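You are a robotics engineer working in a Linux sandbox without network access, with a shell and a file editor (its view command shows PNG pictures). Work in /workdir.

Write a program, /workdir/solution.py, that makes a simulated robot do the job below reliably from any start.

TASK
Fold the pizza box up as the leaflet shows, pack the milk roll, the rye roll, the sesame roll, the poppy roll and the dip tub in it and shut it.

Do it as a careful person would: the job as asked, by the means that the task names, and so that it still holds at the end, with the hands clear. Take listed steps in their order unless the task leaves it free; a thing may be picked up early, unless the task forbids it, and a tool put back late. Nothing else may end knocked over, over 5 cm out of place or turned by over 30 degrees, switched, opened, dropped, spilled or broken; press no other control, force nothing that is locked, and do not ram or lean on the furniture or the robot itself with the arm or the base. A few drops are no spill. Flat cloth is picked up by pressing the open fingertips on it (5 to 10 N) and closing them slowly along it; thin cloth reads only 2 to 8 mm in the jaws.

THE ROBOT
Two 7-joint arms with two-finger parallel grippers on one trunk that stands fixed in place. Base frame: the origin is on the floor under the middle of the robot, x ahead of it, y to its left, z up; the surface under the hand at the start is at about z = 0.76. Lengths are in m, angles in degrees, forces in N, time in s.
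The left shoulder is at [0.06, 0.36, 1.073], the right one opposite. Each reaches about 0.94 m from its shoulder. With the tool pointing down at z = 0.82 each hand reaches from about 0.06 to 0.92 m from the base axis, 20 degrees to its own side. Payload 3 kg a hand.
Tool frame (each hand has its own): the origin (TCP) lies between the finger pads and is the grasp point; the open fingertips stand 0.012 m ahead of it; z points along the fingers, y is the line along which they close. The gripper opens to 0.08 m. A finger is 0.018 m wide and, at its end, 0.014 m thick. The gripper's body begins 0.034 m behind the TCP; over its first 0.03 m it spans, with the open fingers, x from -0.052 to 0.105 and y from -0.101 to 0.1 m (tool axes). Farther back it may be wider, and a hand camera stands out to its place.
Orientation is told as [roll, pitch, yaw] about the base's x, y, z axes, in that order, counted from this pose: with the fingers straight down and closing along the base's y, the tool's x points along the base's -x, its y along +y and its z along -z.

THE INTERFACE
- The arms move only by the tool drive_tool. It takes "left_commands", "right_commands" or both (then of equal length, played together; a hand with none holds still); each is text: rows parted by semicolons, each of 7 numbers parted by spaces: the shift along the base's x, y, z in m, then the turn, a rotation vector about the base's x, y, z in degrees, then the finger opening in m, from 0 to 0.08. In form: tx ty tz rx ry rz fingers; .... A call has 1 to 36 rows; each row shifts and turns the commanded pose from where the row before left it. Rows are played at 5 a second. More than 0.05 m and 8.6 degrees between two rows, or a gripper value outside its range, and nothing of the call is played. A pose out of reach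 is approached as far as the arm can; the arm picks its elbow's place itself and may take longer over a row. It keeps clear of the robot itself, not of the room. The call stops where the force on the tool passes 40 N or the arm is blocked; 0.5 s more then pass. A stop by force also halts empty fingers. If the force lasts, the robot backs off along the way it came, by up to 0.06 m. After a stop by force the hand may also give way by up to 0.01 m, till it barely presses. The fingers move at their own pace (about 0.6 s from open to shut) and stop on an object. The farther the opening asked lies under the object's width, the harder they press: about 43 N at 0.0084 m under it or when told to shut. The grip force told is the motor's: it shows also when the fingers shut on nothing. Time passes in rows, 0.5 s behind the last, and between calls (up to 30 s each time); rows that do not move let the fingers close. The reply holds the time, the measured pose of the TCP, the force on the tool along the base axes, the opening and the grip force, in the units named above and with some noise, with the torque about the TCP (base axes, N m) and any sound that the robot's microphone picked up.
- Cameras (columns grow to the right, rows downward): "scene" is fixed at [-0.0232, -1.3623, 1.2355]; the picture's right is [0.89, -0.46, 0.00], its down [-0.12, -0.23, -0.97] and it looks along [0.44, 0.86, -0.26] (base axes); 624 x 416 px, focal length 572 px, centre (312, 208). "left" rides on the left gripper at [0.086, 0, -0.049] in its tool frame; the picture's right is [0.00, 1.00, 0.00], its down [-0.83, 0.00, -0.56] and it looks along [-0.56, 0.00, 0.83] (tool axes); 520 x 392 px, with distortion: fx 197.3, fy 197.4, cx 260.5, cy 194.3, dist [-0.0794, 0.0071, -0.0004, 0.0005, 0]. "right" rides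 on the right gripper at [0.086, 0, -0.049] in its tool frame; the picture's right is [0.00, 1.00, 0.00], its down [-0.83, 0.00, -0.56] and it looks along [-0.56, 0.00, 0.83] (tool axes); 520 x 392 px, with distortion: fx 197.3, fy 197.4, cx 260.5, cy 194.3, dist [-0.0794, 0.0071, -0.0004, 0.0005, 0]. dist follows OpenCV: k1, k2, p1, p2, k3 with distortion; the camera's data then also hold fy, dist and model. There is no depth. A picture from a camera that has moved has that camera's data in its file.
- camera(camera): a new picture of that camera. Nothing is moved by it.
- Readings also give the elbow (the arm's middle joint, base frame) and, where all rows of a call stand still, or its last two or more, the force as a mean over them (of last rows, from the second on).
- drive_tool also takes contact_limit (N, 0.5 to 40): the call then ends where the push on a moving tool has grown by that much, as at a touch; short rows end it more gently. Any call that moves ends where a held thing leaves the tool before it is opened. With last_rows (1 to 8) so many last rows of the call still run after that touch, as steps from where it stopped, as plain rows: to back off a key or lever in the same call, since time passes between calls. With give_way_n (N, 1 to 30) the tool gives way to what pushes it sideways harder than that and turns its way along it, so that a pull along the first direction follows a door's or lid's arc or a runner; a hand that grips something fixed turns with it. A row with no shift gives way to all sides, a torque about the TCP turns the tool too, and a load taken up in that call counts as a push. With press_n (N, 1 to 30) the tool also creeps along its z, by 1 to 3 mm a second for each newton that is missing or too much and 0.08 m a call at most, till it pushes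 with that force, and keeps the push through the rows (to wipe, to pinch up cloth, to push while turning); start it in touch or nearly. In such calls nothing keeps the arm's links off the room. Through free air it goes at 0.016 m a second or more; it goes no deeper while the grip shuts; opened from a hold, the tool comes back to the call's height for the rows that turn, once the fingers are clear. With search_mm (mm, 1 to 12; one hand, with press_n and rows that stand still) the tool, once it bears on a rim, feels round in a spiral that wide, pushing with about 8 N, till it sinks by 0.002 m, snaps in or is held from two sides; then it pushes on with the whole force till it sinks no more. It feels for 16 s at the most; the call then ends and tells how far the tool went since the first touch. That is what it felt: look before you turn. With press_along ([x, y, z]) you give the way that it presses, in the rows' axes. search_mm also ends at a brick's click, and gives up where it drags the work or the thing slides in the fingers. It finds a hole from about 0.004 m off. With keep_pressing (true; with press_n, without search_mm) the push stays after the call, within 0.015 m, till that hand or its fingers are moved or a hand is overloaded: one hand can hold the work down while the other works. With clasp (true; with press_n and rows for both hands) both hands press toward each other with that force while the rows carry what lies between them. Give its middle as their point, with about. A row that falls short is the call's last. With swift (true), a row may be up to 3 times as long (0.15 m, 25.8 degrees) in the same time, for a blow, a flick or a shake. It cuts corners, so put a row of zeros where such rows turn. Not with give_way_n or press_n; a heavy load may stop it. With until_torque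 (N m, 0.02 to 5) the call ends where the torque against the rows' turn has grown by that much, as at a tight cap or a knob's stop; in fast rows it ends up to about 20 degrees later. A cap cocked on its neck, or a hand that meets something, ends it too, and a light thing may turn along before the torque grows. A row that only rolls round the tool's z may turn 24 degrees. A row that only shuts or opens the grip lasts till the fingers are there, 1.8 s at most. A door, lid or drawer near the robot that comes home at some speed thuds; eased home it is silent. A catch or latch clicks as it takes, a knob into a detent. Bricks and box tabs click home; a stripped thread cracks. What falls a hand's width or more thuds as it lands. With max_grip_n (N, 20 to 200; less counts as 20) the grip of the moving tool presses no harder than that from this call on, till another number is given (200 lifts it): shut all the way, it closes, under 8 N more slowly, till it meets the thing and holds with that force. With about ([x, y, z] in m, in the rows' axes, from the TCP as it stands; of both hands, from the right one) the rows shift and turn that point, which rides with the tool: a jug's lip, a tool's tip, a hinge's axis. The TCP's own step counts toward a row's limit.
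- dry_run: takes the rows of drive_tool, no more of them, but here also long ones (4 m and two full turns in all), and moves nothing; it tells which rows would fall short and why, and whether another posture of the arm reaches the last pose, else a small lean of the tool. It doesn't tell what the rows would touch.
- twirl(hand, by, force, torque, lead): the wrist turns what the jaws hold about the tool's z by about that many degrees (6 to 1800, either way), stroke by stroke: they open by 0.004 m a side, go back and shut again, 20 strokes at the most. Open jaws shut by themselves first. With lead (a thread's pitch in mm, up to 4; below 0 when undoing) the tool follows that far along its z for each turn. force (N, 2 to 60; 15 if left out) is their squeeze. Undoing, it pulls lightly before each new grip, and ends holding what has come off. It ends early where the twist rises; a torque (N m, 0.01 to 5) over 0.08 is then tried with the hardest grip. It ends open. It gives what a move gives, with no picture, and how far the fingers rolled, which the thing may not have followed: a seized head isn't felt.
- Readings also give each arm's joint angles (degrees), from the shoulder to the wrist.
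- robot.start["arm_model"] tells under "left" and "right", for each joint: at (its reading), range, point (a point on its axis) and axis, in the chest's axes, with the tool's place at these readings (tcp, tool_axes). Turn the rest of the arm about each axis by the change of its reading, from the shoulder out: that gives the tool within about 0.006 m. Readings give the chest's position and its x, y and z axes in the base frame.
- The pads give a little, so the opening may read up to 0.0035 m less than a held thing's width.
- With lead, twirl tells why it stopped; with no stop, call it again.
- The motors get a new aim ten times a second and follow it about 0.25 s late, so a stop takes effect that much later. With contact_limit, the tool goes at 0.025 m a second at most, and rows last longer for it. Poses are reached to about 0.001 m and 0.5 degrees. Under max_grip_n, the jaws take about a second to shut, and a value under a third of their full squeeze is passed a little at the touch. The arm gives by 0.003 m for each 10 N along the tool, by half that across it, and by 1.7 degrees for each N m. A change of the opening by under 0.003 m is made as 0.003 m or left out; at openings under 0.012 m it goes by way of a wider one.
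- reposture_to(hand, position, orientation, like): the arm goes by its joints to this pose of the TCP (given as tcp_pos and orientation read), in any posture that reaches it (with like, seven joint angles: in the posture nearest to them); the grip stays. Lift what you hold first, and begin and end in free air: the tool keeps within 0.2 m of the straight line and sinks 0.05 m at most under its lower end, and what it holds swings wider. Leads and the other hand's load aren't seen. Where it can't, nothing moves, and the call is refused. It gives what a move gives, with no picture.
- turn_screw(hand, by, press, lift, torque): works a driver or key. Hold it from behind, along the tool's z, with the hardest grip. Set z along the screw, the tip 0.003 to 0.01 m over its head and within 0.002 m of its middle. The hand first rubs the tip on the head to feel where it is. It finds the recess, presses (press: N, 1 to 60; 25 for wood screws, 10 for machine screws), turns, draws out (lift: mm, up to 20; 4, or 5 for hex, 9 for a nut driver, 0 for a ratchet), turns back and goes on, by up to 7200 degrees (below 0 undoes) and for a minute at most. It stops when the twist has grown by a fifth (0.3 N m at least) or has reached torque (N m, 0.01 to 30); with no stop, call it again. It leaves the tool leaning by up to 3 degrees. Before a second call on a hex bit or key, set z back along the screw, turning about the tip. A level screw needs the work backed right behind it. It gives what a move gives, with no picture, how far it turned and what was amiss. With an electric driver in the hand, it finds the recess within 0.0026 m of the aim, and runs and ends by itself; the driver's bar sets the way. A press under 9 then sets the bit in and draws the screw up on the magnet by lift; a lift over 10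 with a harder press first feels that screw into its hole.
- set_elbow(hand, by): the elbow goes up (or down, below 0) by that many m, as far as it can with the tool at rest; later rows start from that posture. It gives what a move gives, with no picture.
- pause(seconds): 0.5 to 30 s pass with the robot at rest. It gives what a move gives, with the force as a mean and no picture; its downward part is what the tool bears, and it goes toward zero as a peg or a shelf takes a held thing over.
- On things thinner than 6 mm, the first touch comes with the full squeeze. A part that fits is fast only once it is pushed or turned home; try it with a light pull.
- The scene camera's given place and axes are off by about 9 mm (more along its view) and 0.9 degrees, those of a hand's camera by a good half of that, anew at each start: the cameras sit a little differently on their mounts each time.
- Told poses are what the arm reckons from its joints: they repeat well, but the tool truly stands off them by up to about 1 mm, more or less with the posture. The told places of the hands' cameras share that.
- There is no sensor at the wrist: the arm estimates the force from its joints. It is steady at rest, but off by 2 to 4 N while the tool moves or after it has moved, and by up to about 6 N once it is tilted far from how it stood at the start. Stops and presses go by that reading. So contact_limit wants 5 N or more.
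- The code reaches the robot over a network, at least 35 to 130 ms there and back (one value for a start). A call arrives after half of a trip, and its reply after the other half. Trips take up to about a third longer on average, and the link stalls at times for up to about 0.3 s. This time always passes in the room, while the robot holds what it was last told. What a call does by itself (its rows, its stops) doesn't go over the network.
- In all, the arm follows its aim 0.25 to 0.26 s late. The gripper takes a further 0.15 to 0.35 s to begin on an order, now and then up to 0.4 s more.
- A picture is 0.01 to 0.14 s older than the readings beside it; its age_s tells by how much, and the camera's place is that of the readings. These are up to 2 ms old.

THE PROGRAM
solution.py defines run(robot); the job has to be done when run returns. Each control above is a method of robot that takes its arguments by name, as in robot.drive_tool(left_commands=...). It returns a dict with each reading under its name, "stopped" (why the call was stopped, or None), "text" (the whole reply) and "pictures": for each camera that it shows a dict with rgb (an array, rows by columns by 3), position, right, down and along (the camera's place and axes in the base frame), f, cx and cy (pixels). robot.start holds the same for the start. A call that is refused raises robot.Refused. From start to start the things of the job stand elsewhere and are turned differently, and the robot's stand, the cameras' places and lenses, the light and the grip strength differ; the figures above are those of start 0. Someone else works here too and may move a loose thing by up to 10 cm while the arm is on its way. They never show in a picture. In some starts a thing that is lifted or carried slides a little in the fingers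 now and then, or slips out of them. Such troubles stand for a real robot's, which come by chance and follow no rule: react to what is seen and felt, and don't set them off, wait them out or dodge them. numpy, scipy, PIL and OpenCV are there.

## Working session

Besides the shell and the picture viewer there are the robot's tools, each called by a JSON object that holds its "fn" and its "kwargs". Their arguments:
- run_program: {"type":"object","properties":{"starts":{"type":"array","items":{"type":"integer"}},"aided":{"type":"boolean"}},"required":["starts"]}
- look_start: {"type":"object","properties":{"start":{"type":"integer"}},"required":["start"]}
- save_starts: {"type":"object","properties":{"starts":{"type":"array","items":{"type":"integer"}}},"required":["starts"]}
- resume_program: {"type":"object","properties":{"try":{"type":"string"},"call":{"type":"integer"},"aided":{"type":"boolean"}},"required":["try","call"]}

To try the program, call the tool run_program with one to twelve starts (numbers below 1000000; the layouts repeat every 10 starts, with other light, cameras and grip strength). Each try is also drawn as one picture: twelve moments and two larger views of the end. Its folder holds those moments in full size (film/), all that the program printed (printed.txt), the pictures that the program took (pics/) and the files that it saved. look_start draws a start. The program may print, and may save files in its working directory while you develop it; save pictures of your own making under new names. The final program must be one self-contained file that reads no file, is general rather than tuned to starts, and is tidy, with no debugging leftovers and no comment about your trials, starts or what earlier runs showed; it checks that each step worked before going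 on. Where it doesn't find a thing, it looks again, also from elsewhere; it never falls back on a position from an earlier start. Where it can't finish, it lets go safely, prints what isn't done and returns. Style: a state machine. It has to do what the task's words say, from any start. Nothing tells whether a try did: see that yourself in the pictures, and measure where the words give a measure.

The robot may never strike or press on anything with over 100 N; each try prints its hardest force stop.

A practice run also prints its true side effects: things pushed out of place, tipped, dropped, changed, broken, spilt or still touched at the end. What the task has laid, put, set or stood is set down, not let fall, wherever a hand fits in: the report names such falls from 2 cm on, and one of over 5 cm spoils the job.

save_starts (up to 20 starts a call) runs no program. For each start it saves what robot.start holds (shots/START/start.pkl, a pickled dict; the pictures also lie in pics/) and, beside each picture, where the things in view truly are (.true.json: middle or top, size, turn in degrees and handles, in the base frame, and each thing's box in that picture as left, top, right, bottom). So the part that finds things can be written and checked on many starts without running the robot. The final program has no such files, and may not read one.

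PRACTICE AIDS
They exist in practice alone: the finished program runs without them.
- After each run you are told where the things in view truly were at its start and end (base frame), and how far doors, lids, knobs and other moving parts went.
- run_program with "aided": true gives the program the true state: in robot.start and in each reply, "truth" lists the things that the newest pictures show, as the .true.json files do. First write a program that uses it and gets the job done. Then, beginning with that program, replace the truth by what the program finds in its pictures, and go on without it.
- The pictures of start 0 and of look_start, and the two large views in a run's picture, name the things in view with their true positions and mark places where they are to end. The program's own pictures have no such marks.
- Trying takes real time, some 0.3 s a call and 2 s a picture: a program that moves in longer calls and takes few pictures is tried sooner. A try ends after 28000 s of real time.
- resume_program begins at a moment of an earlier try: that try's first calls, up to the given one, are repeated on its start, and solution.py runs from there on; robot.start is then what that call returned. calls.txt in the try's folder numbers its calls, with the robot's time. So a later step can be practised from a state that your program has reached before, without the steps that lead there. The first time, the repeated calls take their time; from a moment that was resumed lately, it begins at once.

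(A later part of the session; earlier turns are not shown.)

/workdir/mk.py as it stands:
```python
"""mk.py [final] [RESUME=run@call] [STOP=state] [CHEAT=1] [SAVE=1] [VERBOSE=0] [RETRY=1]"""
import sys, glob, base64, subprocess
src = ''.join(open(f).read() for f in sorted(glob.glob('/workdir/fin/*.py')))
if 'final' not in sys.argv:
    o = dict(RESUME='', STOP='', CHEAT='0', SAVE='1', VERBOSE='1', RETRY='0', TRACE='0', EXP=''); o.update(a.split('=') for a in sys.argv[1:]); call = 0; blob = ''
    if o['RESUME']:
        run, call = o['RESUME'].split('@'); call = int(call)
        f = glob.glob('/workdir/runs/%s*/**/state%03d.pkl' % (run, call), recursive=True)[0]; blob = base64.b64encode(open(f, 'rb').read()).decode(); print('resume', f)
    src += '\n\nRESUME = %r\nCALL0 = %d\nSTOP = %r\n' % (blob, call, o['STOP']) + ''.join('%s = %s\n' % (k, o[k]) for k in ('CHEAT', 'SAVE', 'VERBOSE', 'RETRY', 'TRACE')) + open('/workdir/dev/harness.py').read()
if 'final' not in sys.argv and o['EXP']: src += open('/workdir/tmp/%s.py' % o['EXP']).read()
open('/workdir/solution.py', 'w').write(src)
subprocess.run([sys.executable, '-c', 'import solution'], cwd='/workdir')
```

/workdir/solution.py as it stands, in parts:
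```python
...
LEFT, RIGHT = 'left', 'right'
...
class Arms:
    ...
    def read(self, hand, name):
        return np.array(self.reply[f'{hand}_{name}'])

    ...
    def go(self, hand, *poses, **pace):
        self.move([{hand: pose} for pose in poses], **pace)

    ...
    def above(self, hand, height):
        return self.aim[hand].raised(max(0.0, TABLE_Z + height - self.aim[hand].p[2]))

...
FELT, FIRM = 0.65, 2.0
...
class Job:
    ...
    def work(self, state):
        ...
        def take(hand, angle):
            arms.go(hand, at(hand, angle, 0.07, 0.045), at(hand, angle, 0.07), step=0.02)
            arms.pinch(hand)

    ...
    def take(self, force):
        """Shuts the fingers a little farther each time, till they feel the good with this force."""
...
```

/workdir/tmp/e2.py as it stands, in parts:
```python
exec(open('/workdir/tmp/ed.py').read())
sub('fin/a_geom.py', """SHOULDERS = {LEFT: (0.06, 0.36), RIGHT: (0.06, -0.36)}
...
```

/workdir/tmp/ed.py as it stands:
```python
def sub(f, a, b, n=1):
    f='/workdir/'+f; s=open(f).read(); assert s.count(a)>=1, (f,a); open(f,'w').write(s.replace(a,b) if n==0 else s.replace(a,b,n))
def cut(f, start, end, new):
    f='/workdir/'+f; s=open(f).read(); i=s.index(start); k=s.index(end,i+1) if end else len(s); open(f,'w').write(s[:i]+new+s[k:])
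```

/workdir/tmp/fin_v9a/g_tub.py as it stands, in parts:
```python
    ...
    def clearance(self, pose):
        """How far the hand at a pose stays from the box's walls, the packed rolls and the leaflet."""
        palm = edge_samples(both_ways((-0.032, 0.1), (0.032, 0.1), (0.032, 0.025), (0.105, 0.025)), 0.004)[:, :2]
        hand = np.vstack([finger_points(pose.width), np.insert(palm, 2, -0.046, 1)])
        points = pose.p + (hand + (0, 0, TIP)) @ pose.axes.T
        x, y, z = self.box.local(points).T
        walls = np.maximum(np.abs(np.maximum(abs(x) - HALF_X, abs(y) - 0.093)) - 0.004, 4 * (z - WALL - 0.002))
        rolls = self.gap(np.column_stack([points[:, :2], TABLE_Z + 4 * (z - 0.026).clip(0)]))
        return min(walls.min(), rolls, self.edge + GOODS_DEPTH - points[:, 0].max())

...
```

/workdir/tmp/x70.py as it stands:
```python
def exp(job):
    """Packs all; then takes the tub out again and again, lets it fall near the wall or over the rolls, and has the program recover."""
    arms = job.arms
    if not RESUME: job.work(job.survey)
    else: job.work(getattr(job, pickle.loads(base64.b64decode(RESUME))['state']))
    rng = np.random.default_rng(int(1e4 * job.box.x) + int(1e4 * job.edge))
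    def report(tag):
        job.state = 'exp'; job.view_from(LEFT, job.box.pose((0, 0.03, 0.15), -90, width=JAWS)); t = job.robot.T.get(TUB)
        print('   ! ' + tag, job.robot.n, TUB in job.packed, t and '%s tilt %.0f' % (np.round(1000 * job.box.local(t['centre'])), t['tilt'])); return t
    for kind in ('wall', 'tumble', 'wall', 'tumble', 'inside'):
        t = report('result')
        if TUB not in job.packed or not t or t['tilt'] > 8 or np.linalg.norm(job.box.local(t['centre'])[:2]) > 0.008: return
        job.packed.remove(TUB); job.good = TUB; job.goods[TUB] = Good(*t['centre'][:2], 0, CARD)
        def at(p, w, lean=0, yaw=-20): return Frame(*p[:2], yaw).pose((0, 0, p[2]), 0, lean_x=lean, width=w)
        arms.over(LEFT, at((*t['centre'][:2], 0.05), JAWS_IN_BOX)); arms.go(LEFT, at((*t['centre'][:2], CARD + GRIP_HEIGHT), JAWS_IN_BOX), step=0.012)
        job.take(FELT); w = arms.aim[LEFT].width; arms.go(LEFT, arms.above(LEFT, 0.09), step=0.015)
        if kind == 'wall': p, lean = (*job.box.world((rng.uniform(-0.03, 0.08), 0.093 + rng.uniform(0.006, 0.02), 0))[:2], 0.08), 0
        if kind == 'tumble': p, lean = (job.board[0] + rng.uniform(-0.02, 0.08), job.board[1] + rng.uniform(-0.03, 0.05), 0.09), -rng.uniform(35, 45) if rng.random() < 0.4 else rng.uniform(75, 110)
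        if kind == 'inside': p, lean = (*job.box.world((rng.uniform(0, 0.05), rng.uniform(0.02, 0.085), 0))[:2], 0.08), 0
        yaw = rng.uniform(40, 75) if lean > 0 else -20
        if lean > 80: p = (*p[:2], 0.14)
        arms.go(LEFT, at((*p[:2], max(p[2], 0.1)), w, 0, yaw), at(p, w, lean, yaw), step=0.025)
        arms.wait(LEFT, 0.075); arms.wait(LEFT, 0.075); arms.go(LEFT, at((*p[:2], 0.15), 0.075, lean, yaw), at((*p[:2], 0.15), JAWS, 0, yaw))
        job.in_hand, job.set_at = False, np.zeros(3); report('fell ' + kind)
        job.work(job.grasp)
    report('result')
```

```bash
cd /workdir && python - <<'E'
exec(open('/workdir/tmp/ed.py').read())
sub('fin/g_tub.py','''        """How far the hand at a pose stays from the box's walls, the packed rolls and the leaflet."""''','''        """How far the hand at a pose stays from the box's walls, the leaflet and the packed rolls, which give a little."""''')
sub('fin/g_tub.py','''min(walls.min(), rolls, self''','''min(walls.min(), rolls + 0.005, self''')
s=open('/workdir/tmp/x70.py').read()
s=s.replace("for kind in ('wall', 'tumble', 'wall', 'tumble', 'inside'):","for kind in ('inside', 'inside', 'inside', 'inside'):")
s=s.replace("> 0.008: return","> 0.008: break")
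s=s.replace("        job.take(FELT); w =","        try: job.take(FELT)\n        except Failed:\n            arms.go(LEFT, arms.above(LEFT, 0.09)); job.set_at = np.zeros(3); job.work(job.grasp); continue\n        w =")
s=s.replace("(rng.uniform(0, 0.05), rng.uniform(0.02, 0.085), 0)","(rng.uniform(-0.02, 0.06), rng.uniform(0.02, 0.088), 0)")
s+="    globals()['STOP'] = ''; job.work(job.raise_lid)\n"
open('/workdir/tmp/x71.py','w').write(s)
E
python mk.py STOP=raise_lid RETRY=1 VERBOSE=0 EXP=x71 && tail -30 solution.py | head -12
```

```text
def exp(job):
    """Packs all; then takes the tub out again and again, lets it fall near the wall or over the rolls, and has the program recover."""
    arms = job.arms
    if not RESUME: job.work(job.survey)
    else: job.work(getattr(job, pickle.loads(base64.b64decode(RESUME))['state']))
    rng = np.random.default_rng(int(1e4 * job.box.x) + int(1e4 * job.edge))
    def report(tag):
        job.state = 'exp'; job.view_from(LEFT, job.box.pose((0, 0.03, 0.15), -90, width=JAWS)); t = job.robot.T.get(TUB)
        print('   ! ' + tag, job.robot.n, TUB in job.packed, t and '%s tilt %.0f' % (np.round(1000 * job.box.local(t['centre'])), t['tilt'])); return t
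    for kind in ('inside', 'inside', 'inside', 'inside'):
        t = report('result')
        if TUB not in job.packed or not t or t['tilt'] > 8 or np.linalg.norm(job.box.local(t['centre'])[:2]) > 0.008: break
```

{"fn": "run_program", "kwargs": {"starts": [3053,3015,3090,7342,7564,7908,6009,3036], "aided": true}}

```text
start 3053: the program ran to its end; ended at 933 s after 516 calls; force stops 0; side effects: dip tub was dropped, not set down; picture: runs/153_start3053/film.png
truly, at the start (base frame, m): pizza box middle [0.608, -0.288, 0.761], turned -171.0 degrees; milk roll middle [0.47, 0.145, 0.782], turned -77.0 degrees; pizza box inside top [0.608, -0.29, 0.763], turned -171.0 degrees; rye roll middle [0.488, 0.063, 0.781], turned -52.0 degrees; sesame roll middle [0.554, 0.164, 0.781], turned -27.0 degrees; poppy roll middle [0.572, 0.082, 0.781], turned -2.0 degrees; dip tub middle [0.671, 0.062, 0.773], turned -99.0 degrees; pizza box right side middle [0.491, -0.307, 0.761], turned to 0.0 degrees (shut 90.0, open 0.0); pizza box right front ear middle [0.472, -0.186, 0.761], turned to -0.0 degrees (shut 90.0, open 0.0); bread board middle [0.521, 0.114, 0.764], turned -77.0 degrees; pizza box front wall middle [0.588, -0.166, 0.761], turned to -0.0 degrees (shut 90.0, open 0.0); pizza box wall top middle [0.583, -0.137, 0.761], turned to -0.0 degrees (shut 90.0, open 0.0); pizza box inner wall middle [0.579, -0.108, 0.761], turned to -0.0 degrees (shut 90.0, open 0.0); pizza box right back ear middle [0.511, -0.428, 0.761], turned to 0.0 degrees (shut 90.0, open 0.0); pizza box back wall middle [0.628, -0.41, 0.761], turned to -0.0 degrees (shut 90.0, open 0.0)
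truly, at the end (base frame, m): pizza box wall top middle [0.519, -0.02, 0.815], turned to 87.8 degrees (shut 90.0, open 0.0); pizza box lid middle [0.52, -0.12, 0.814], turned to 92.7 degrees (shut 90.0, open 0.0); pizza box lid flap middle [0.519, -0.028, 0.791], turned to 86.6 degrees (shut 90.0, open 0.0); pizza box inner wall middle [0.519, -0.023, 0.789], turned to 91.9 degrees (shut 90.0, open 0.0); pizza box front wall middle [0.519, -0.016, 0.788], turned to 89.5 degrees (shut 90.0, open 0.0); pizza box right lid wing middle [0.434, -0.118, 0.793], turned to 91.0 degrees (shut 90.0, open 0.0); pizza box right side middle [0.429, -0.114, 0.788], turned to 89.8 degrees (shut 90.0, open 0.0); pizza box left side middle [0.612, -0.112, 0.788], turned to 90.1 degrees (shut 90.0, open 0.0); pizza box back wall middle [0.521, -0.211, 0.788], turned to 87.6 degrees (shut 90.0, open 0.0); bread board middle [0.521, 0.114, 0.764], turned -77.0 degrees; pizza box leaflet middle [0.83, 0.16, 0.893], turned -75.0 degrees
truly, parts that move: pizza box right side turns from 90 (shut) to 0 (open) degrees: 0 at the start, 0 to 155.3 on the way, 89.8 at the end; pizza box right front ear turns from 90 (shut) to 0 (open) degrees: -0 at the start, -52.4 to 162.3 on the way, 89.6 at the end; pizza box front wall turns from 90 (shut) to 0 (open) degrees: -0 at the start, -0.4 to 90.5 on the way, 89.5 at the end; pizza box wall top turns from 90 (shut) to 0 (open) degrees: -0 at the start, -0 to 97.2 on the way, 87.8 at the end; pizza box inner wall turns from 90 (shut) to 0 (open) degrees: -0 at the start, -0 to 113.7 on the way, 91.9 at the end; pizza box right back ear turns from 90 (shut) to 0 (open) degrees: 0 at the start, -59.8 to 161.2 on the way, 89.5 at the end; pizza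 box back wall turns from 90 (shut) to 0 (open) degrees: -0 at the start, -0.1 to 90.5 on the way, 87.6 at the end; pizza box left front ear turns from 90 (shut) to 0 (open) degrees: -0 at the start, -64.2 to 163.1 on the way, 89.6 at the end
   ! result 445 True [ 1. -2. 16.] tilt 0
   ! fell inside 460 False [44. 63. 29.] tilt 145
   moved dip tub [42. 65.] 0.002 hand z 0.125
   ! tub 483 at [ 0.557 -0.049  0.786] tilt 138 heading -83 err [-0.  2. -3.] tilt 145
   ! tub grasp yaw 90 lean 15 tilt 123 clear -4.0 skew -0.08
   ! result 485 True [44. 63. 29.] tilt 145
   ! result 487 True [44. 63. 29.] tilt 145

start 3015: the program ran to its end; ended at 951 s after 520 calls; force stops 1, the hardest at 40 N; side effects: dip tub was dropped, not set down; picture: runs/153_start3015/film.png
truly, at the start (base frame, m): pizza box middle [0.717, -0.247, 0.761], turned -176.0 degrees; milk roll middle [0.582, 0.175, 0.782], turned -87.0 degrees; pizza box inside top [0.717, -0.249, 0.763], turned -176.0 degrees; rye roll middle [0.587, 0.091, 0.781], turned -62.0 degrees; sesame roll middle [0.668, 0.18, 0.781], turned -37.0 degrees; poppy roll middle [0.672, 0.096, 0.781], turned -12.0 degrees; dip tub middle [0.775, 0.09, 0.773], turned -90.0 degrees; bread board middle [0.627, 0.136, 0.764], turned -87.0 degrees; pizza box right side middle [0.599, -0.256, 0.761], turned to 0.0 degrees (shut 90.0, open 0.0); pizza box right front ear middle [0.59, -0.134, 0.761], turned to -0.0 degrees (shut 90.0, open 0.0); pizza box right back ear middle [0.608, -0.378, 0.761], turned to 0.0 degrees (shut 90.0, open 0.0); pizza box front wall middle [0.707, -0.124, 0.761], turned to -0.0 degrees (shut 90.0, open 0.0); pizza box back wall middle [0.726, -0.37, 0.761],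 turned to -0.0 degrees (shut 90.0, open 0.0); pizza box wall top middle [0.705, -0.094, 0.761], turned to -0.0 degrees (shut 90.0, open 0.0); pizza box inner wall middle [0.703, -0.065, 0.761], turned to -0.0 degrees (shut 90.0, open 0.0); pizza box right lid wing middle [0.627, -0.499, 0.761], turned to 0.0 degrees (shut 90.0, open 0.0)
truly, at the end (base frame, m): pizza box wall top middle [0.616, -0.01, 0.815], turned to 88.3 degrees (shut 90.0, open 0.0); pizza box lid middle [0.615, -0.111, 0.816], turned to 91.4 degrees (shut 90.0, open 0.0); pizza box lid flap middle [0.616, -0.019, 0.796], turned to 88.2 degrees (shut 90.0, open 0.0); pizza box front wall middle [0.616, -0.007, 0.788], turned to 89.5 degrees (shut 90.0, open 0.0); pizza box right lid wing middle [0.529, -0.107, 0.795], turned to 91.8 degrees (shut 90.0, open 0.0); pizza box right side middle [0.524, -0.103, 0.788], turned to 89.5 degrees (shut 90.0, open 0.0); pizza box left side middle [0.707, -0.104, 0.788], turned to 90.0 degrees (shut 90.0, open 0.0); pizza box back wall middle [0.615, -0.202, 0.788], turned to 87.5 degrees (shut 90.0, open 0.0); bread board middle [0.627, 0.136, 0.764], turned -87.0 degrees; pizza box leaflet middle [0.93, 0.21, 0.893], turned -75.0 degrees
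truly, parts that move: pizza box right side turns from 90 (shut) to 0 (open) degrees: 0 at the start, 0 to 155.3 on the way, 89.5 at the end; pizza box right front ear turns from 90 (shut) to 0 (open) degrees: -0 at the start, -52.1 to 161.8 on the way, 89.6 at the end; pizza box right back ear turns from 90 (shut) to 0 (open) degrees: 0 at the start, -59.8 to 163.1 on the way, 89.5 at the end; pizza box front wall turns from 90 (shut) to 0 (open) degrees: -0 at the start, -0.2 to 90.5 on the way, 89.5 at the end; pizza box back wall turns from 90 (shut) to 0 (open) degrees: -0 at the start, -0.1 to 90.5 on the way, 87.5 at the end; pizza box wall top turns from 90 (shut) to 0 (open) degrees: -0 at the start, -0 to 97.3 on the way, 88.3 at the end; pizza box inner wall turns from 90 (shut) to 0 (open) degrees: -0 at the start, -0 to 109.6 on the way, 91 at the end; pizza box right lid wing turns from 90 (shut) to 0 (open) degrees: 0 at the start, 0 to 172 on the way, 91.8 at the end
   ! 189 inner_wall stopped in row 3 (right hand): the force on the tool passed its limit at 40 N (the reading
inner_wall: stopped in row 3 (right hand): the force on the tool passed its limit at 40 N (the readings are from after the stop)
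   ! result 449 True [ 0. -2. 16.] tilt 0
   ! fell inside 464 False [17. 55. 28.] tilt 53
   moved dip tub [17. 57.] -0.01 hand z 0.125
   ! tub 487 at [ 0.628 -0.048  0.786] tilt 51 heading 70 err [ 1.  1. -2.] tilt 53
   ! tub grasp yaw -105 lean 15 tilt 36 clear -5.8 skew 0.06
   ! result 489 True [17. 55. 28.] tilt 53
   ! result 491 True [17. 55. 28.] tilt 53

start 3090: the program ran to its end; ended at 1068 s after 584 calls; force stops 4, the hardest at 44 N; side effects: dip tub was dropped, not set down; picture: runs/153_start3090/film.png
truly, at the start (base frame, m): pizza box middle [0.604, -0.255, 0.761], turned -178.0 degrees; milk roll middle [0.475, 0.112, 0.782], turned -80.0 degrees; pizza box inside top [0.604, -0.256, 0.763], turned -178.0 degrees; rye roll middle [0.489, 0.03, 0.781], turned -55.0 degrees; sesame roll middle [0.56, 0.127, 0.781], turned -30.0 degrees; poppy roll middle [0.574, 0.044, 0.781], turned -5.0 degrees; dip tub middle [0.669, 0.04, 0.773], turned -88.0 degrees; bread board middle [0.525, 0.078, 0.764], turned -80.0 degrees; pizza box back wall middle [0.608, -0.378, 0.761], turned to -0.0 degrees (shut 90.0, open 0.0); pizza box right back ear middle [0.49, -0.381, 0.761], turned to 0.0 degrees (shut 90.0, open 0.0); pizza box right side middle [0.486, -0.258, 0.761], turned to 0.0 degrees (shut 90.0, open 0.0); pizza box left back ear middle [0.726, -0.373, 0.761], turned to 0.0 degrees (shut 90.0, open 0.0); pizza box left side middle [0.722, -0.251, 0.761], turned to 0.0 degrees (shut 90.0, open 0.0); pizza box lid middle [0.612, -0.496, 0.761], turned to 0.0 degrees (shut 90.0, open 0.0); pizza box leaflet middle [0.829, 0.158, 0.893], turned -79.0 degrees; pizza box right lid wing middle [0.504, -0.503,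 0.761], turned to 0.0 degrees (shut 90.0, open 0.0)
truly, at the end (base frame, m): pizza box middle [0.513, -0.144, 0.761], turned -176.0 degrees; milk roll middle [0.462, -0.177, 0.777], turned 2.0 degrees; pizza box wall top middle [0.507, -0.051, 0.815], turned to 87.0 degrees (shut 90.0, open 0.0); pizza box lid flap middle [0.508, -0.06, 0.812], turned to 90.6 degrees (shut 90.0, open 0.0); pizza box back wall middle [0.519, -0.242, 0.788], turned to 87.1 degrees (shut 90.0, open 0.0); pizza box lid middle [0.513, -0.152, 0.824], turned to 86.8 degrees (shut 90.0, open 0.0); pizza box right back ear middle [0.457, -0.242, 0.788], turned to 89.4 degrees (shut 90.0, open 0.0); pizza box inner wall middle [0.507, -0.055, 0.789], turned to 92.8 degrees (shut 90.0, open 0.0); pizza box front wall middle [0.507, -0.048, 0.788], turned to 89.5 degrees (shut 90.0, open 0.0); pizza box right front ear middle [0.445, -0.055, 0.788], turned to 89.6 degrees (shut 90.0, open 0.0); pizza box left lid wing middle [0.6, -0.141, 0.804], turned to 90.1 degrees (shut 90.0, open 0.0); pizza box right lid wing middle [0.427, -0.152, 0.804], turned to 91.8 degrees (shut 90.0, open 0.0); pizza box left side middle [0.604, -0.139, 0.788], turned to 89.9 degrees (shut 90.0, open 0.0); pizza box right side middle [0.421, -0.15, 0.788], turned to 89.6 degrees (shut 90.0, open 0.0); bread board middle [0.525, 0.078, 0.764], turned -80.0 degrees; pizza box leaflet middle [0.829, 0.158, 0.893], turned -79.0 degrees
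truly, parts that move: pizza box back wall turns from 90 (shut) to 0 (open) degrees: -0 at the start, -1.7 to 90.5 on the way, 87.1 at the end; pizza box right back ear turns from 90 (shut) to 0 (open) degrees: 0 at the start, -59.7 to 162.6 on the way, 89.4 at the end; pizza box right side turns from 90 (shut) to 0 (open) degrees: 0 at the start, 0 to 155.3 on the way, 89.6 at the end; pizza box left back ear turns from 90 (shut) to 0 (open) degrees: 0 at the start, -54.8 to 162.2 on the way, 89.4 at the end; pizza box left side turns from 90 (shut) to 0 (open) degrees: 0 at the start, -0.1 to 156.5 on the way, 89.9 at the end; pizza box lid turns from 90 (shut) to 0 (open) degrees: 0 at the start, -2.2 to 87 on the way, 86.8 at the end; pizza box right lid wing turns from 90 (shut) to 0 (open) degrees: 0 at the start, 0 to 172 on the way, 91.8 at the end; pizza box front wall turns from 90 (shut) to 0 (open) degrees: -0 at the start, -0.5 to 90.5 on the way, 89.5 at the end
   ! result 436 True [ 0. -2. 16.] tilt 0
   ! fell inside 451 False [18. 59. 16.] tilt 0
   moved dip tub [18. 60.] 0.003 hand z 0.125
   ! tub 461 at [ 0.528 -0.089  0.776] tilt 1 heading 109 err [1. 0. 0.] tilt 0
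   ! result 463 True [18. 59. 16.] tilt 0
   ! result 465 True [18. 59. 16.] tilt 0
   ! 487 press_lid stopped in row 13 (left hand): the force on the tool passed its limit at 44 N (the reading
press_lid: stopped in row 13 (left hand): the force on the tool passed its limit at 44 N (the readings are from after the stop)
   ! 518 press_lid stopped in row 13 (left hand): the force on the tool passed its limit at 41 N (the reading
press_lid: stopped in row 13 (left hand): the force on the tool passed its limit at 41 N (the readings are from after the stop)
   ! 549 press_lid stopped in row 13 (left hand): the force on the tool passed its limit at 42 N (the reading
press_lid: stopped in row 13 (left hand): the force on the tool passed its limit at 42 N (the readings are from after the stop)
   ! 580 press_lid stopped in row 13 (left hand): the force on the tool passed its limit at 44 N (the reading
press_lid: stopped in row 13 (left hand): the force on the tool passed its limit at 44 N (the readings are from after the stop)
Not done: shutting the box

start 7342: the program ran to its end; ended at 980 s after 533 calls; force stops 0; side effects: dip tub was dropped, not set down; picture: runs/153_start7342/film.png
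truly, at the start (base frame, m): pizza box middle [0.549, -0.22, 0.761], turned -157.0 degrees; milk roll middle [0.437, 0.172, 0.782], turned -90.0 degrees; pizza box inside top [0.55, -0.221, 0.763], turned -157.0 degrees; rye roll middle [0.437, 0.088, 0.781], turned -65.0 degrees; sesame roll middle [0.523, 0.172, 0.781], turned -40.0 degrees; poppy roll middle [0.523, 0.088, 0.781], turned -15.0 degrees; dip tub middle [0.62, 0.086, 0.773], turned -82.0 degrees; pizza box right side middle [0.441, -0.266, 0.761], turned to 0.0 degrees (shut 90.0, open 0.0); pizza box leaflet middle [0.78, 0.21, 0.893], turned -75.0 degrees; pizza box right back ear middle [0.489, -0.379, 0.761], turned to 0.0 degrees (shut 90.0, open 0.0); pizza box back wall middle [0.598, -0.333, 0.761], turned to -0.0 degrees (shut 90.0, open 0.0); pizza box right front ear middle [0.392, -0.154, 0.761], turned to -0.0 degrees (shut 90.0, open 0.0); pizza box front wall middle [0.501, -0.107, 0.761], turned to -0.0 degrees (shut 90.0, open 0.0); pizza box wall top middle [0.489, -0.079, 0.761], turned to -0.0 degrees (shut 90.0, open 0.0); pizza box left side middle [0.658, -0.173, 0.761], turned to 0.0 degrees (shut 90.0, open 0.0); pizza box inner wall middle [0.477, -0.052, 0.761], turned to -0.0 degrees (shut 90.0, open 0.0)
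truly, at the end (base frame, m): pizza box middle [0.505, -0.103, 0.761], turned 180.0 degrees; pizza box wall top middle [0.506, -0.01, 0.815], turned to 88.6 degrees (shut 90.0, open 0.0); pizza box lid middle [0.505, -0.111, 0.816], turned to 91.5 degrees (shut 90.0, open 0.0); pizza box lid flap middle [0.506, -0.018, 0.795], turned to 88.0 degrees (shut 90.0, open 0.0); pizza box front wall middle [0.506, -0.006, 0.788], turned to 89.5 degrees (shut 90.0, open 0.0); pizza box right lid wing middle [0.419, -0.106, 0.795], turned to 92.3 degrees (shut 90.0, open 0.0); pizza box left lid wing middle [0.591, -0.107, 0.795], turned to 91.7 degrees (shut 90.0, open 0.0); pizza box right side middle [0.414, -0.103, 0.788], turned to 89.8 degrees (shut 90.0, open 0.0); pizza box left side middle [0.597, -0.104, 0.788], turned to 89.8 degrees (shut 90.0, open 0.0); pizza box back wall middle [0.505, -0.201, 0.788], turned to 87.5 degrees (shut 90.0, open 0.0); bread board middle [0.48, 0.13, 0.764], turned -90.0 degrees; pizza box leaflet middle [0.78, 0.21, 0.893], turned -75.0 degrees
truly, parts that move: pizza box right side turns from 90 (shut) to 0 (open) degrees: 0 at the start, 0 to 155.1 on the way, 89.8 at the end; pizza box right back ear turns from 90 (shut) to 0 (open) degrees: 0 at the start, -59.2 to 163 on the way, 89.5 at the end; pizza box back wall turns from 90 (shut) to 0 (open) degrees: -0 at the start, -2.3 to 90.5 on the way, 87.5 at the end; pizza box right front ear turns from 90 (shut) to 0 (open) degrees: -0 at the start, -51.8 to 162.9 on the way, 89.6 at the end; pizza box front wall turns from 90 (shut) to 0 (open) degrees: -0 at the start, -0.3 to 90.5 on the way, 89.5 at the end; pizza box wall top turns from 90 (shut) to 0 (open) degrees: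 -0 at the start, -0 to 97.4 on the way, 88.6 at the end; pizza box left side turns from 90 (shut) to 0 (open) degrees: 0 at the start, -0.1 to 156.5 on the way, 89.8 at the end; pizza box inner wall turns from 90 (shut) to 0 (open) degrees: -0 at the start, -0 to 111.6 on the way, 90.6 at the end
   moved dip tub [ 23. -94.] 0.0 hand z 0.05
   moved dip tub [ 23. -94.] 0.0 hand z 0.09
   ! result 462 True [-1. -2. 16.] tilt 0
   ! fell inside 477 False [19. 49. 27.] tilt 76
   moved dip tub [20. 51.] -0.013 hand z 0.125
   ! tub 500 at [ 0.519 -0.054  0.785] tilt 74 heading 143 err [ 1.  2. -2.] tilt 76
   ! tub grasp yaw -35 lean 0 tilt 74 clear -4.0 skew 0.03
   ! result 502 True [19. 49. 27.] tilt 76
   ! result 504 True [19. 49. 27.] tilt 76

start 7564: the program ran to its end; ended at 1103 s after 605 calls; force stops 3, the hardest at 41 N; side effects: none; picture: runs/153_start7564/film.png
truly, at the start (base frame, m): pizza box middle [0.563, -0.32, 0.761], turned -164.0 degrees; milk roll middle [0.487, 0.072, 0.782], turned -90.0 degrees; pizza box inside top [0.564, -0.322, 0.763], turned -164.0 degrees; rye roll middle [0.487, -0.012, 0.781], turned -65.0 degrees; sesame roll middle [0.573, 0.072, 0.781], turned -40.0 degrees; poppy roll middle [0.573, -0.012, 0.781], turned -15.0 degrees; dip tub middle [0.666, -0.011, 0.773], turned -77.0 degrees; pizza box leaflet middle [0.83, 0.11, 0.893], turned -75.0 degrees; pizza box right side middle [0.449, -0.352, 0.761], turned to 0.0 degrees (shut 90.0, open 0.0); pizza box front wall middle [0.53, -0.201, 0.761], turned to -0.0 degrees (shut 90.0, open 0.0); pizza box right front ear middle [0.417, -0.234, 0.761], turned to -0.0 degrees (shut 90.0, open 0.0); pizza box wall top middle [0.522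, -0.172, 0.761], turned to -0.0 degrees (shut 90.0, open 0.0); pizza box back wall middle [0.596, -0.439, 0.761], turned to -0.0 degrees (shut 90.0, open 0.0); pizza box right back ear middle [0.483, -0.47, 0.761], turned to 0.0 degrees (shut 90.0, open 0.0); pizza box inner wall middle [0.514, -0.144, 0.761], turned to 0.0 degrees (shut 90.0, open 0.0); pizza box left side middle [0.677, -0.288, 0.761], turned to 0.0 degrees (shut 90.0, open 0.0)
truly, at the end (base frame, m): pizza box wall top middle [0.519, -0.078, 0.815], turned to 85.7 degrees (shut 90.0, open 0.0); pizza box lid flap middle [0.519, -0.087, 0.812], turned to 90.4 degrees (shut 90.0, open 0.0); pizza box back wall middle [0.521, -0.27, 0.788], turned to 87.2 degrees (shut 90.0, open 0.0); pizza box lid middle [0.52, -0.18, 0.824], turned to 86.8 degrees (shut 90.0, open 0.0); pizza box right back ear middle [0.459, -0.266, 0.788], turned to 89.4 degrees (shut 90.0, open 0.0); pizza box inner wall middle [0.519, -0.082, 0.789], turned to 94.5 degrees (shut 90.0, open 0.0); pizza box front wall middle [0.519, -0.075, 0.788], turned to 89.5 degrees (shut 90.0, open 0.0); pizza box right lid wing middle [0.433, -0.175, 0.804], turned to 91.0 degrees (shut 90.0, open 0.0); pizza box left lid wing middle [0.606, -0.173, 0.804], turned to 92.0 degrees (shut 90.0, open 0.0); pizza box right side middle [0.428, -0.173, 0.788], turned to 89.9 degrees (shut 90.0, open 0.0); pizza box left side middle [0.611, -0.171, 0.788], turned to 89.8 degrees (shut 90.0, open 0.0); bread board middle [0.53, 0.03, 0.764], turned -90.0 degrees; pizza box leaflet middle [0.83, 0.11, 0.893], turned -75.0 degrees
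truly, parts that move: pizza box right side turns from 90 (shut) to 0 (open) degrees: 0 at the start, 0 to 155.4 on the way, 89.9 at the end; pizza box front wall turns from 90 (shut) to 0 (open) degrees: -0 at the start, -0.1 to 90.5 on the way, 89.5 at the end; pizza box right front ear turns from 90 (shut) to 0 (open) degrees: -0 at the start, -52.6 to 162.5 on the way, 89.6 at the end; pizza box wall top turns from 90 (shut) to 0 (open) degrees: -0 at the start, -0 to 97.1 on the way, 85.7 at the end; pizza box back wall turns from 90 (shut) to 0 (open) degrees: -0 at the start, -0.1 to 90.5 on the way, 87.2 at the end; pizza box right back ear turns from 90 (shut) to 0 (open) degrees: 0 at the start, -60.2 to 161.8 on the way, 89.4 at the end; pizza box inner wall turns from 90 (shut) to 0 (open) degrees: 0 at the start, -0.1 to 109.8 on the way, 94.5 at the end; pizza box left side turns from 90 (shut) to 0 (open) degrees: 0 at the start, -0.1 to 156.3 on the way, 89.8 at the end
   moved sesame roll [-72. -52.] 0.008 hand z 0.05
   ! result 454 True [-0. -2. 16.] tilt 0
   ! fell inside 469 False [15. 59. 16.] tilt 0
   moved dip tub [15. 61.] 0.003 hand z 0.125
   ! tub 479 at [ 0.525 -0.127  0.778] tilt 4 heading -112 err [-0.  1.  2.] tilt 0
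   ! result 481 True [15. 59. 16.] tilt 0
   ! result 483 True [15. 59. 16.] tilt 0
press_lid: the lid stands open
   ! 539 press_lid stopped in row 13 (left hand): the force on the tool passed its limit at 40 N (the reading
press_lid: stopped in row 13 (left hand): the force on the tool passed its limit at 40 N (the readings are from after the stop)
   ! 570 press_lid stopped in row 13 (left hand): the force on the tool passed its limit at 41 N (the reading
press_lid: stopped in row 13 (left hand): the force on the tool passed its limit at 41 N (the readings are from after the stop)
   ! 601 press_lid stopped in row 13 (left hand): the force on the tool passed its limit at 41 N (the reading
press_lid: stopped in row 13 (left hand): the force on the tool passed its limit at 41 N (the readings are from after the stop)
Not done: shutting the box

start 7908: the program ran to its end; ended at 946 s after 506 calls; force stops 0; side effects: none; picture: runs/153_start7908/film.png
truly, at the start (base frame, m): pizza box middle [0.614, -0.148, 0.761], turned -175.0 degrees; milk roll middle [0.479, 0.215, 0.782], turned -83.0 degrees; pizza box inside top [0.614, -0.15, 0.763], turned -175.0 degrees; rye roll middle [0.49, 0.132, 0.781], turned -58.0 degrees; sesame roll middle [0.564, 0.226, 0.781], turned -33.0 degrees; poppy roll middle [0.575, 0.143, 0.781], turned -8.0 degrees; dip tub middle [0.668, 0.147, 0.773], turned -91.0 degrees; pizza box right front ear middle [0.486, -0.036, 0.761], turned to -0.0 degrees (shut 90.0, open 0.0); pizza box right side middle [0.496, -0.158, 0.761], turned to 0.0 degrees (shut 90.0, open 0.0); pizza box front wall middle [0.603, -0.025, 0.761], turned to -0.0 degrees (shut 90.0, open 0.0); pizza box wall top middle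 [0.601, 0.004, 0.761], turned to -0.0 degrees (shut 90.0, open 0.0); pizza box inner wall middle [0.599, 0.034, 0.761], turned to -0.0 degrees (shut 90.0, open 0.0); bread board middle [0.527, 0.179, 0.764], turned -83.0 degrees; pizza box right back ear middle [0.506, -0.28, 0.761], turned to 0.0 degrees (shut 90.0, open 0.0); pizza box back wall middle [0.624, -0.271, 0.761], turned to -0.0 degrees (shut 90.0, open 0.0); pizza box left front ear middle [0.721, -0.017, 0.761], turned to -0.0 degrees (shut 90.0, open 0.0)
truly, at the end (base frame, m): pizza box wall top middle [0.516, -0.01, 0.815], turned to 87.9 degrees (shut 90.0, open 0.0); pizza box lid middle [0.517, -0.11, 0.813], turned to 93.0 degrees (shut 90.0, open 0.0); pizza box lid flap middle [0.516, -0.018, 0.79], turned to 86.7 degrees (shut 90.0, open 0.0); pizza box inner wall middle [0.516, -0.014, 0.789], turned to 91.3 degrees (shut 90.0, open 0.0); pizza box front wall middle [0.516, -0.007, 0.788], turned to 89.5 degrees (shut 90.0, open 0.0); pizza box right lid wing middle [0.43, -0.108, 0.792], turned to 91.7 degrees (shut 90.0, open 0.0); pizza box right side middle [0.425, -0.104, 0.788], turned to 89.8 degrees (shut 90.0, open 0.0); pizza box left side middle [0.608, -0.103, 0.788], turned to 90.2 degrees (shut 90.0, open 0.0); pizza box back wall middle [0.517, -0.201, 0.788], turned to 87.7 degrees (shut 90.0, open 0.0); bread board middle [0.527, 0.179, 0.764], turned -83.0 degrees
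truly, parts that move: pizza box right front ear turns from 90 (shut) to 0 (open) degrees: -0 at the start, -52.7 to 163.4 on the way, 89.6 at the end; pizza box right side turns from 90 (shut) to 0 (open) degrees: 0 at the start, 0 to 155.4 on the way, 89.8 at the end; pizza box front wall turns from 90 (shut) to 0 (open) degrees: -0 at the start, -0.4 to 90.5 on the way, 89.5 at the end; pizza box wall top turns from 90 (shut) to 0 (open) degrees: -0 at the start, -0 to 97.2 on the way, 87.9 at the end; pizza box inner wall turns from 90 (shut) to 0 (open) degrees: -0 at the start, -0 to 113.1 on the way, 91.3 at the end; pizza box right back ear turns from 90 (shut) to 0 (open) degrees: 0 at the start, -59.8 to 162 on the way, 89.5 at the end; pizza box back wall turns from 90 (shut) to 0 (open) degrees: -0 at the start, -2.1 to 90.5 on the way, 87.7 at the end; pizza box left front ear turns from 90 (shut) to 0 (open) degrees: -0 at the start, -63.7 to 162.7 on the way, 89.6 at the end
   ! result 448 True [ 0. -2. 16.] tilt 0
   ! fell inside 463 False [18. 46. 26.] tilt 38
   moved dip tub [18. 48.] -0.007 hand z 0.125
   ! tub 473 at [ 0.528 -0.058  0.784] tilt 33 heading 147 err [-1.  1. -2.] tilt 38
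   ! tub grasp yaw -30 lean 15 tilt 18 clear -4.0 skew 0.02
   ! result 475 True [18. 46. 26.] tilt 38
   ! result 477 True [18. 46. 26.] tilt 38

start 6009: the program ran to its end; ended at 937 s after 520 calls; force stops 0; side effects: dip tub was dropped, not set down; picture: runs/153_start6009/film.png
truly, at the start (base frame, m): pizza box middle [0.676, -0.15, 0.761], turned -165.0 degrees; milk roll middle [0.584, 0.204, 0.782], turned -92.0 degrees; pizza box inside top [0.676, -0.152, 0.763], turned -165.0 degrees; rye roll middle [0.581, 0.12, 0.781], turned -67.0 degrees; sesame roll middle [0.67, 0.201, 0.781], turned -42.0 degrees; poppy roll middle [0.667, 0.117, 0.781], turned -17.0 degrees; dip tub middle [0.766, 0.131, 0.773], turned -91.0 degrees; pizza box right side middle [0.562, -0.182, 0.761], turned to 0.0 degrees (shut 90.0, open 0.0); pizza box right front ear middle [0.529, -0.064, 0.761], turned to -0.0 degrees (shut 90.0, open 0.0); pizza box right back ear middle [0.594, -0.3, 0.761], turned to 0.0 degrees (shut 90.0, open 0.0); pizza box front wall middle [0.643, -0.032, 0.761], turned to -0.0 degrees (shut 90.0, open 0.0); pizza box back wall middle [0.708, -0.269, 0.761], turned to -0.0 degrees (shut 90.0, open 0.0); pizza box wall top middle [0.635, -0.003, 0.761], turned to -0.0 degrees (shut 90.0, open 0.0); pizza box inner wall middle [0.627, 0.026, 0.761], turned to -0.0 degrees (shut 90.0, open 0.0); bread board middle [0.626, 0.161, 0.764], turned -92.0 degrees; pizza box right lid wing middle [0.637, -0.415, 0.761], turned to 0.0 degrees (shut 90.0, open 0.0)
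truly, at the end (base frame, m): pizza box wall top middle [0.617, -0.01, 0.815], turned to 88.7 degrees (shut 90.0, open 0.0); pizza box lid middle [0.617, -0.111, 0.815], turned to 91.8 degrees (shut 90.0, open 0.0); pizza box lid flap middle [0.617, -0.018, 0.794], turned to 87.8 degrees (shut 90.0, open 0.0); pizza box front wall middle [0.617, -0.007, 0.788], turned to 89.5 degrees (shut 90.0, open 0.0); pizza box right side middle [0.526, -0.103, 0.788], turned to 89.6 degrees (shut 90.0, open 0.0); pizza box left side middle [0.709, -0.104, 0.788], turned to 90.0 degrees (shut 90.0, open 0.0); pizza box back wall middle [0.617, -0.201, 0.788], turned to 87.6 degrees (shut 90.0, open 0.0); bread board middle [0.626, 0.161, 0.764], turned -92.0 degrees
truly, parts that move: pizza box right side turns from 90 (shut) to 0 (open) degrees: 0 at the start, 0 to 155.2 on the way, 89.6 at the end; pizza box right front ear turns from 90 (shut) to 0 (open) degrees: -0 at the start, -52.2 to 161.8 on the way, 89.6 at the end; pizza box right back ear turns from 90 (shut) to 0 (open) degrees: 0 at the start, -59.5 to 162.2 on the way, 89.5 at the end; pizza box front wall turns from 90 (shut) to 0 (open) degrees: -0 at the start, -0.6 to 90.5 on the way, 89.5 at the end; pizza box back wall turns from 90 (shut) to 0 (open) degrees: -0 at the start, -0.1 to 90.5 on the way, 87.6 at the end; pizza box wall top turns from 90 (shut) to 0 (open) degrees: -0 at the start, -0 to 97.7 on the way, 88.7 at the end; pizza box inner wall turns from 90 (shut) to 0 (open) degrees: -0 at the start, -0 to 109.2 on the way, 90.5 at the end; pizza box right lid wing turns from 90 (shut) to 0 (open) degrees: 0 at the start, 0 to 172 on the way, 91.3 at the end
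   ! result 449 True [ 1. -2. 16.] tilt 0
   ! fell inside 464 False [22. 62. 26.] tilt 76
   moved dip tub [21. 64.] -0.009 hand z 0.125
   ! tub 487 at [ 0.633 -0.042  0.784] tilt 72 heading 120 err [ 0.  1. -2.] tilt 76
   ! tub grasp yaw -40 lean 0 tilt 71 clear -8.3 skew 0.32
   ! result 489 True [22. 62. 26.] tilt 76
   ! result 491 True [22. 62. 26.] tilt 76

start 3036: the program ran to its end; ended at 1037 s after 561 calls; force stops 0; side effects: none; picture: runs/153_start3036/film.png
truly, at the start (base frame, m): pizza box middle [0.552, -0.188, 0.761], turned 150.0 degrees; milk roll middle [0.435, 0.242, 0.782], turned -88.0 degrees; pizza box inside top [0.551, -0.189, 0.763], turned 150.0 degrees; rye roll middle [0.439, 0.158, 0.781], turned -63.0 degrees; sesame roll middle [0.521, 0.245, 0.781], turned -38.0 degrees; poppy roll middle [0.525, 0.162, 0.781], turned -13.0 degrees; dip tub middle [0.625, 0.14, 0.773], turned -90.0 degrees; pizza box left side middle [0.655, -0.246, 0.761], turned to 0.0 degrees (shut 90.0, open 0.0); pizza box leaflet middle [0.78, 0.26, 0.893], turned -75.0 degrees; pizza box left back ear middle [0.594, -0.352, 0.761], turned to 0.0 degrees (shut 90.0, open 0.0); bread board middle [0.48, 0.202, 0.764], turned -88.0 degrees; pizza box back wall middle [0.491, -0.295, 0.761], turned to -0.0 degrees (shut 90.0, open 0.0); pizza box left front ear middle [0.715, -0.139, 0.761], turned to -0.0 degrees (shut 90.0, open 0.0); pizza box front wall middle [0.613, -0.08, 0.761], turned to -0.0 degrees (shut 90.0, open 0.0); pizza box left lid wing middle [0.525, -0.454, 0.761], turned to 0.0 degrees (shut 90.0, open 0.0); pizza box wall top middle [0.628, -0.054, 0.761], turned to -0.0 degrees (shut 90.0, open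 0.0)
truly, at the end (base frame, m): pizza box wall top middle [0.506, -0.013, 0.815], turned to 88.4 degrees (shut 90.0, open 0.0); pizza box lid middle [0.505, -0.113, 0.816], turned to 91.4 degrees (shut 90.0, open 0.0); pizza box lid flap middle [0.506, -0.021, 0.796], turned to 88.1 degrees (shut 90.0, open 0.0); pizza box front wall middle [0.506, -0.009, 0.788], turned to 89.5 degrees (shut 90.0, open 0.0); pizza box right lid wing middle [0.419, -0.109, 0.795], turned to 91.7 degrees (shut 90.0, open 0.0); pizza box left lid wing middle [0.592, -0.11, 0.795], turned to 91.4 degrees (shut 90.0, open 0.0); pizza box right side middle [0.414, -0.106, 0.788], turned to 89.7 degrees (shut 90.0, open 0.0); pizza box left side middle [0.597, -0.106, 0.788], turned to 90.0 degrees (shut 90.0, open 0.0); pizza box back wall middle [0.505, -0.204, 0.788], turned to 87.5 degrees (shut 90.0, open 0.0); bread board middle [0.48, 0.202, 0.764], turned -88.0 degrees; pizza box leaflet middle [0.78, 0.26, 0.893], turned -75.0 degrees
truly, parts that move: pizza box left side turns from 90 (shut) to 0 (open) degrees: 0 at the start, -0.1 to 156.7 on the way, 90 at the end; pizza box left back ear turns from 90 (shut) to 0 (open) degrees: 0 at the start, -55.6 to 162.2 on the way, 89.5 at the end; pizza box back wall turns from 90 (shut) to 0 (open) degrees: -0 at the start, -0.1 to 90.5 on the way, 87.5 at the end; pizza box left front ear turns from 90 (shut) to 0 (open) degrees: -0 at the start, -64.3 to 163.3 on the way, 89.6 at the end; pizza box front wall turns from 90 (shut) to 0 (open) degrees: -0 at the start, -0.4 to 90.5 on the way, 89.5 at the end; pizza box left lid wing turns from 90 (shut) to 0 (open) degrees: 0 at the start, -0.3 to 172 on the way, 91.4 at the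 end; pizza box wall top turns from 90 (shut) to 0 (open) degrees: -0 at the start, -0 to 97.6 on the way, 88.4 at the end; pizza box right side turns from 90 (shut) to 0 (open) degrees: 0 at the start, 0 to 155.3 on the way, 89.7 at the end
   ! 439 stow stopped in row 7 (left hand): the held thing left the tool; the commanded pose is now the 
   moved dip tub [ 42. 129.] 0.0 hand z 0.125
   ! tub 468 at [0.542 0.021 0.774] tilt 2 heading 88 err [-1. -0.  1.] tilt 0
   ! result 490 True [-1. -2. 16.] tilt 0
   ! fell inside 505 False [-4. -8. 27.] tilt 76
   ! tub 528 at [ 0.497 -0.114  0.784] tilt 73 heading -154 err [-0.  0. -3.] tilt 76
   ! tub grasp yaw 25 lean 15 tilt 58 clear -4.0 skew -0.02
   ! result 530 True [-4. -8. 27.] tilt 76
   ! result 532 True [-4. -8. 27.] tilt 76
```

```bash
cd /workdir; sed -n 183,196p runs/153_start3015/calls.txt | cut -c1-260; grep -l "inner_wall.*passed its limit" runs/1[0-9][0-9]_*/printed.txt | head -20; ls runs | grep -c '^1[0-5][0-9]_'; grep -h -A3 "inner_wall" runs/153_start3015/log.txt | head -20; cat runs/153_start3015/printed.txt | head
```

```text
183 366.9 s camera
184 372.7 s drive_tool
185 376.1 s drive_tool
186 380.5 s drive_tool
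187 384.1 s drive_tool
188 384.9 s drive_tool
189 385.9 s drive_tool
190 388.3 s drive_tool
191 389.2 s drive_tool
192 390.8 s drive_tool
193 391.7 s drive_tool
194 395.0 s drive_tool
195 395.9 s reposture_to
196 397.0 s reposture_to
runs/102_start2022/printed.txt
runs/106_start2026/printed.txt
runs/107_start2026/printed.txt
runs/148_start5109/printed.txt
runs/149_start5101/printed.txt
runs/152_start6009/printed.txt
runs/153_start3015/printed.txt
175
@183 inner_wall
   ! 189 inner_wall stopped in row 3 (right hand): the force on the tool passed its limit at 40 N (the reading
inner_wall: stopped in row 3 (right hand): the force on the tool passed its limit at 40 N (the readings are from after the stop)
   look 198 (0.551 -0.207 -1.7) err -0.2 0.2 0.1 189/206 | fw 49/50 wt 8/55 iw 81/32
@198 inner_wall
@208 lock_tabs
   look 224 (0.551 -0.207 -1.7) err 0.7 0.9 -0.1 209/209 | 
@224 back_wall
   ! 189 inner_wall stopped in row 3 (right hand): the force on the tool passed its limit at 40 N (the reading
inner_wall: stopped in row 3 (right hand): the force on the tool passed its limit at 40 N (the readings are from after the stop)
   ! result 449 True [ 0. -2. 16.] tilt 0
   ! fell inside 464 False [17. 55. 28.] tilt 53
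   moved dip tub [17. 57.] -0.01 hand z 0.125
   ! tub 487 at [ 0.628 -0.048  0.786] tilt 51 heading 70 err [ 1.  1. -2.] tilt 53
   ! tub grasp yaw -105 lean 15 tilt 36 clear -5.8 skew 0.06
   ! result 489 True [17. 55. 28.] tilt 53
   ! result 491 True [17. 55. 28.] tilt 53
```

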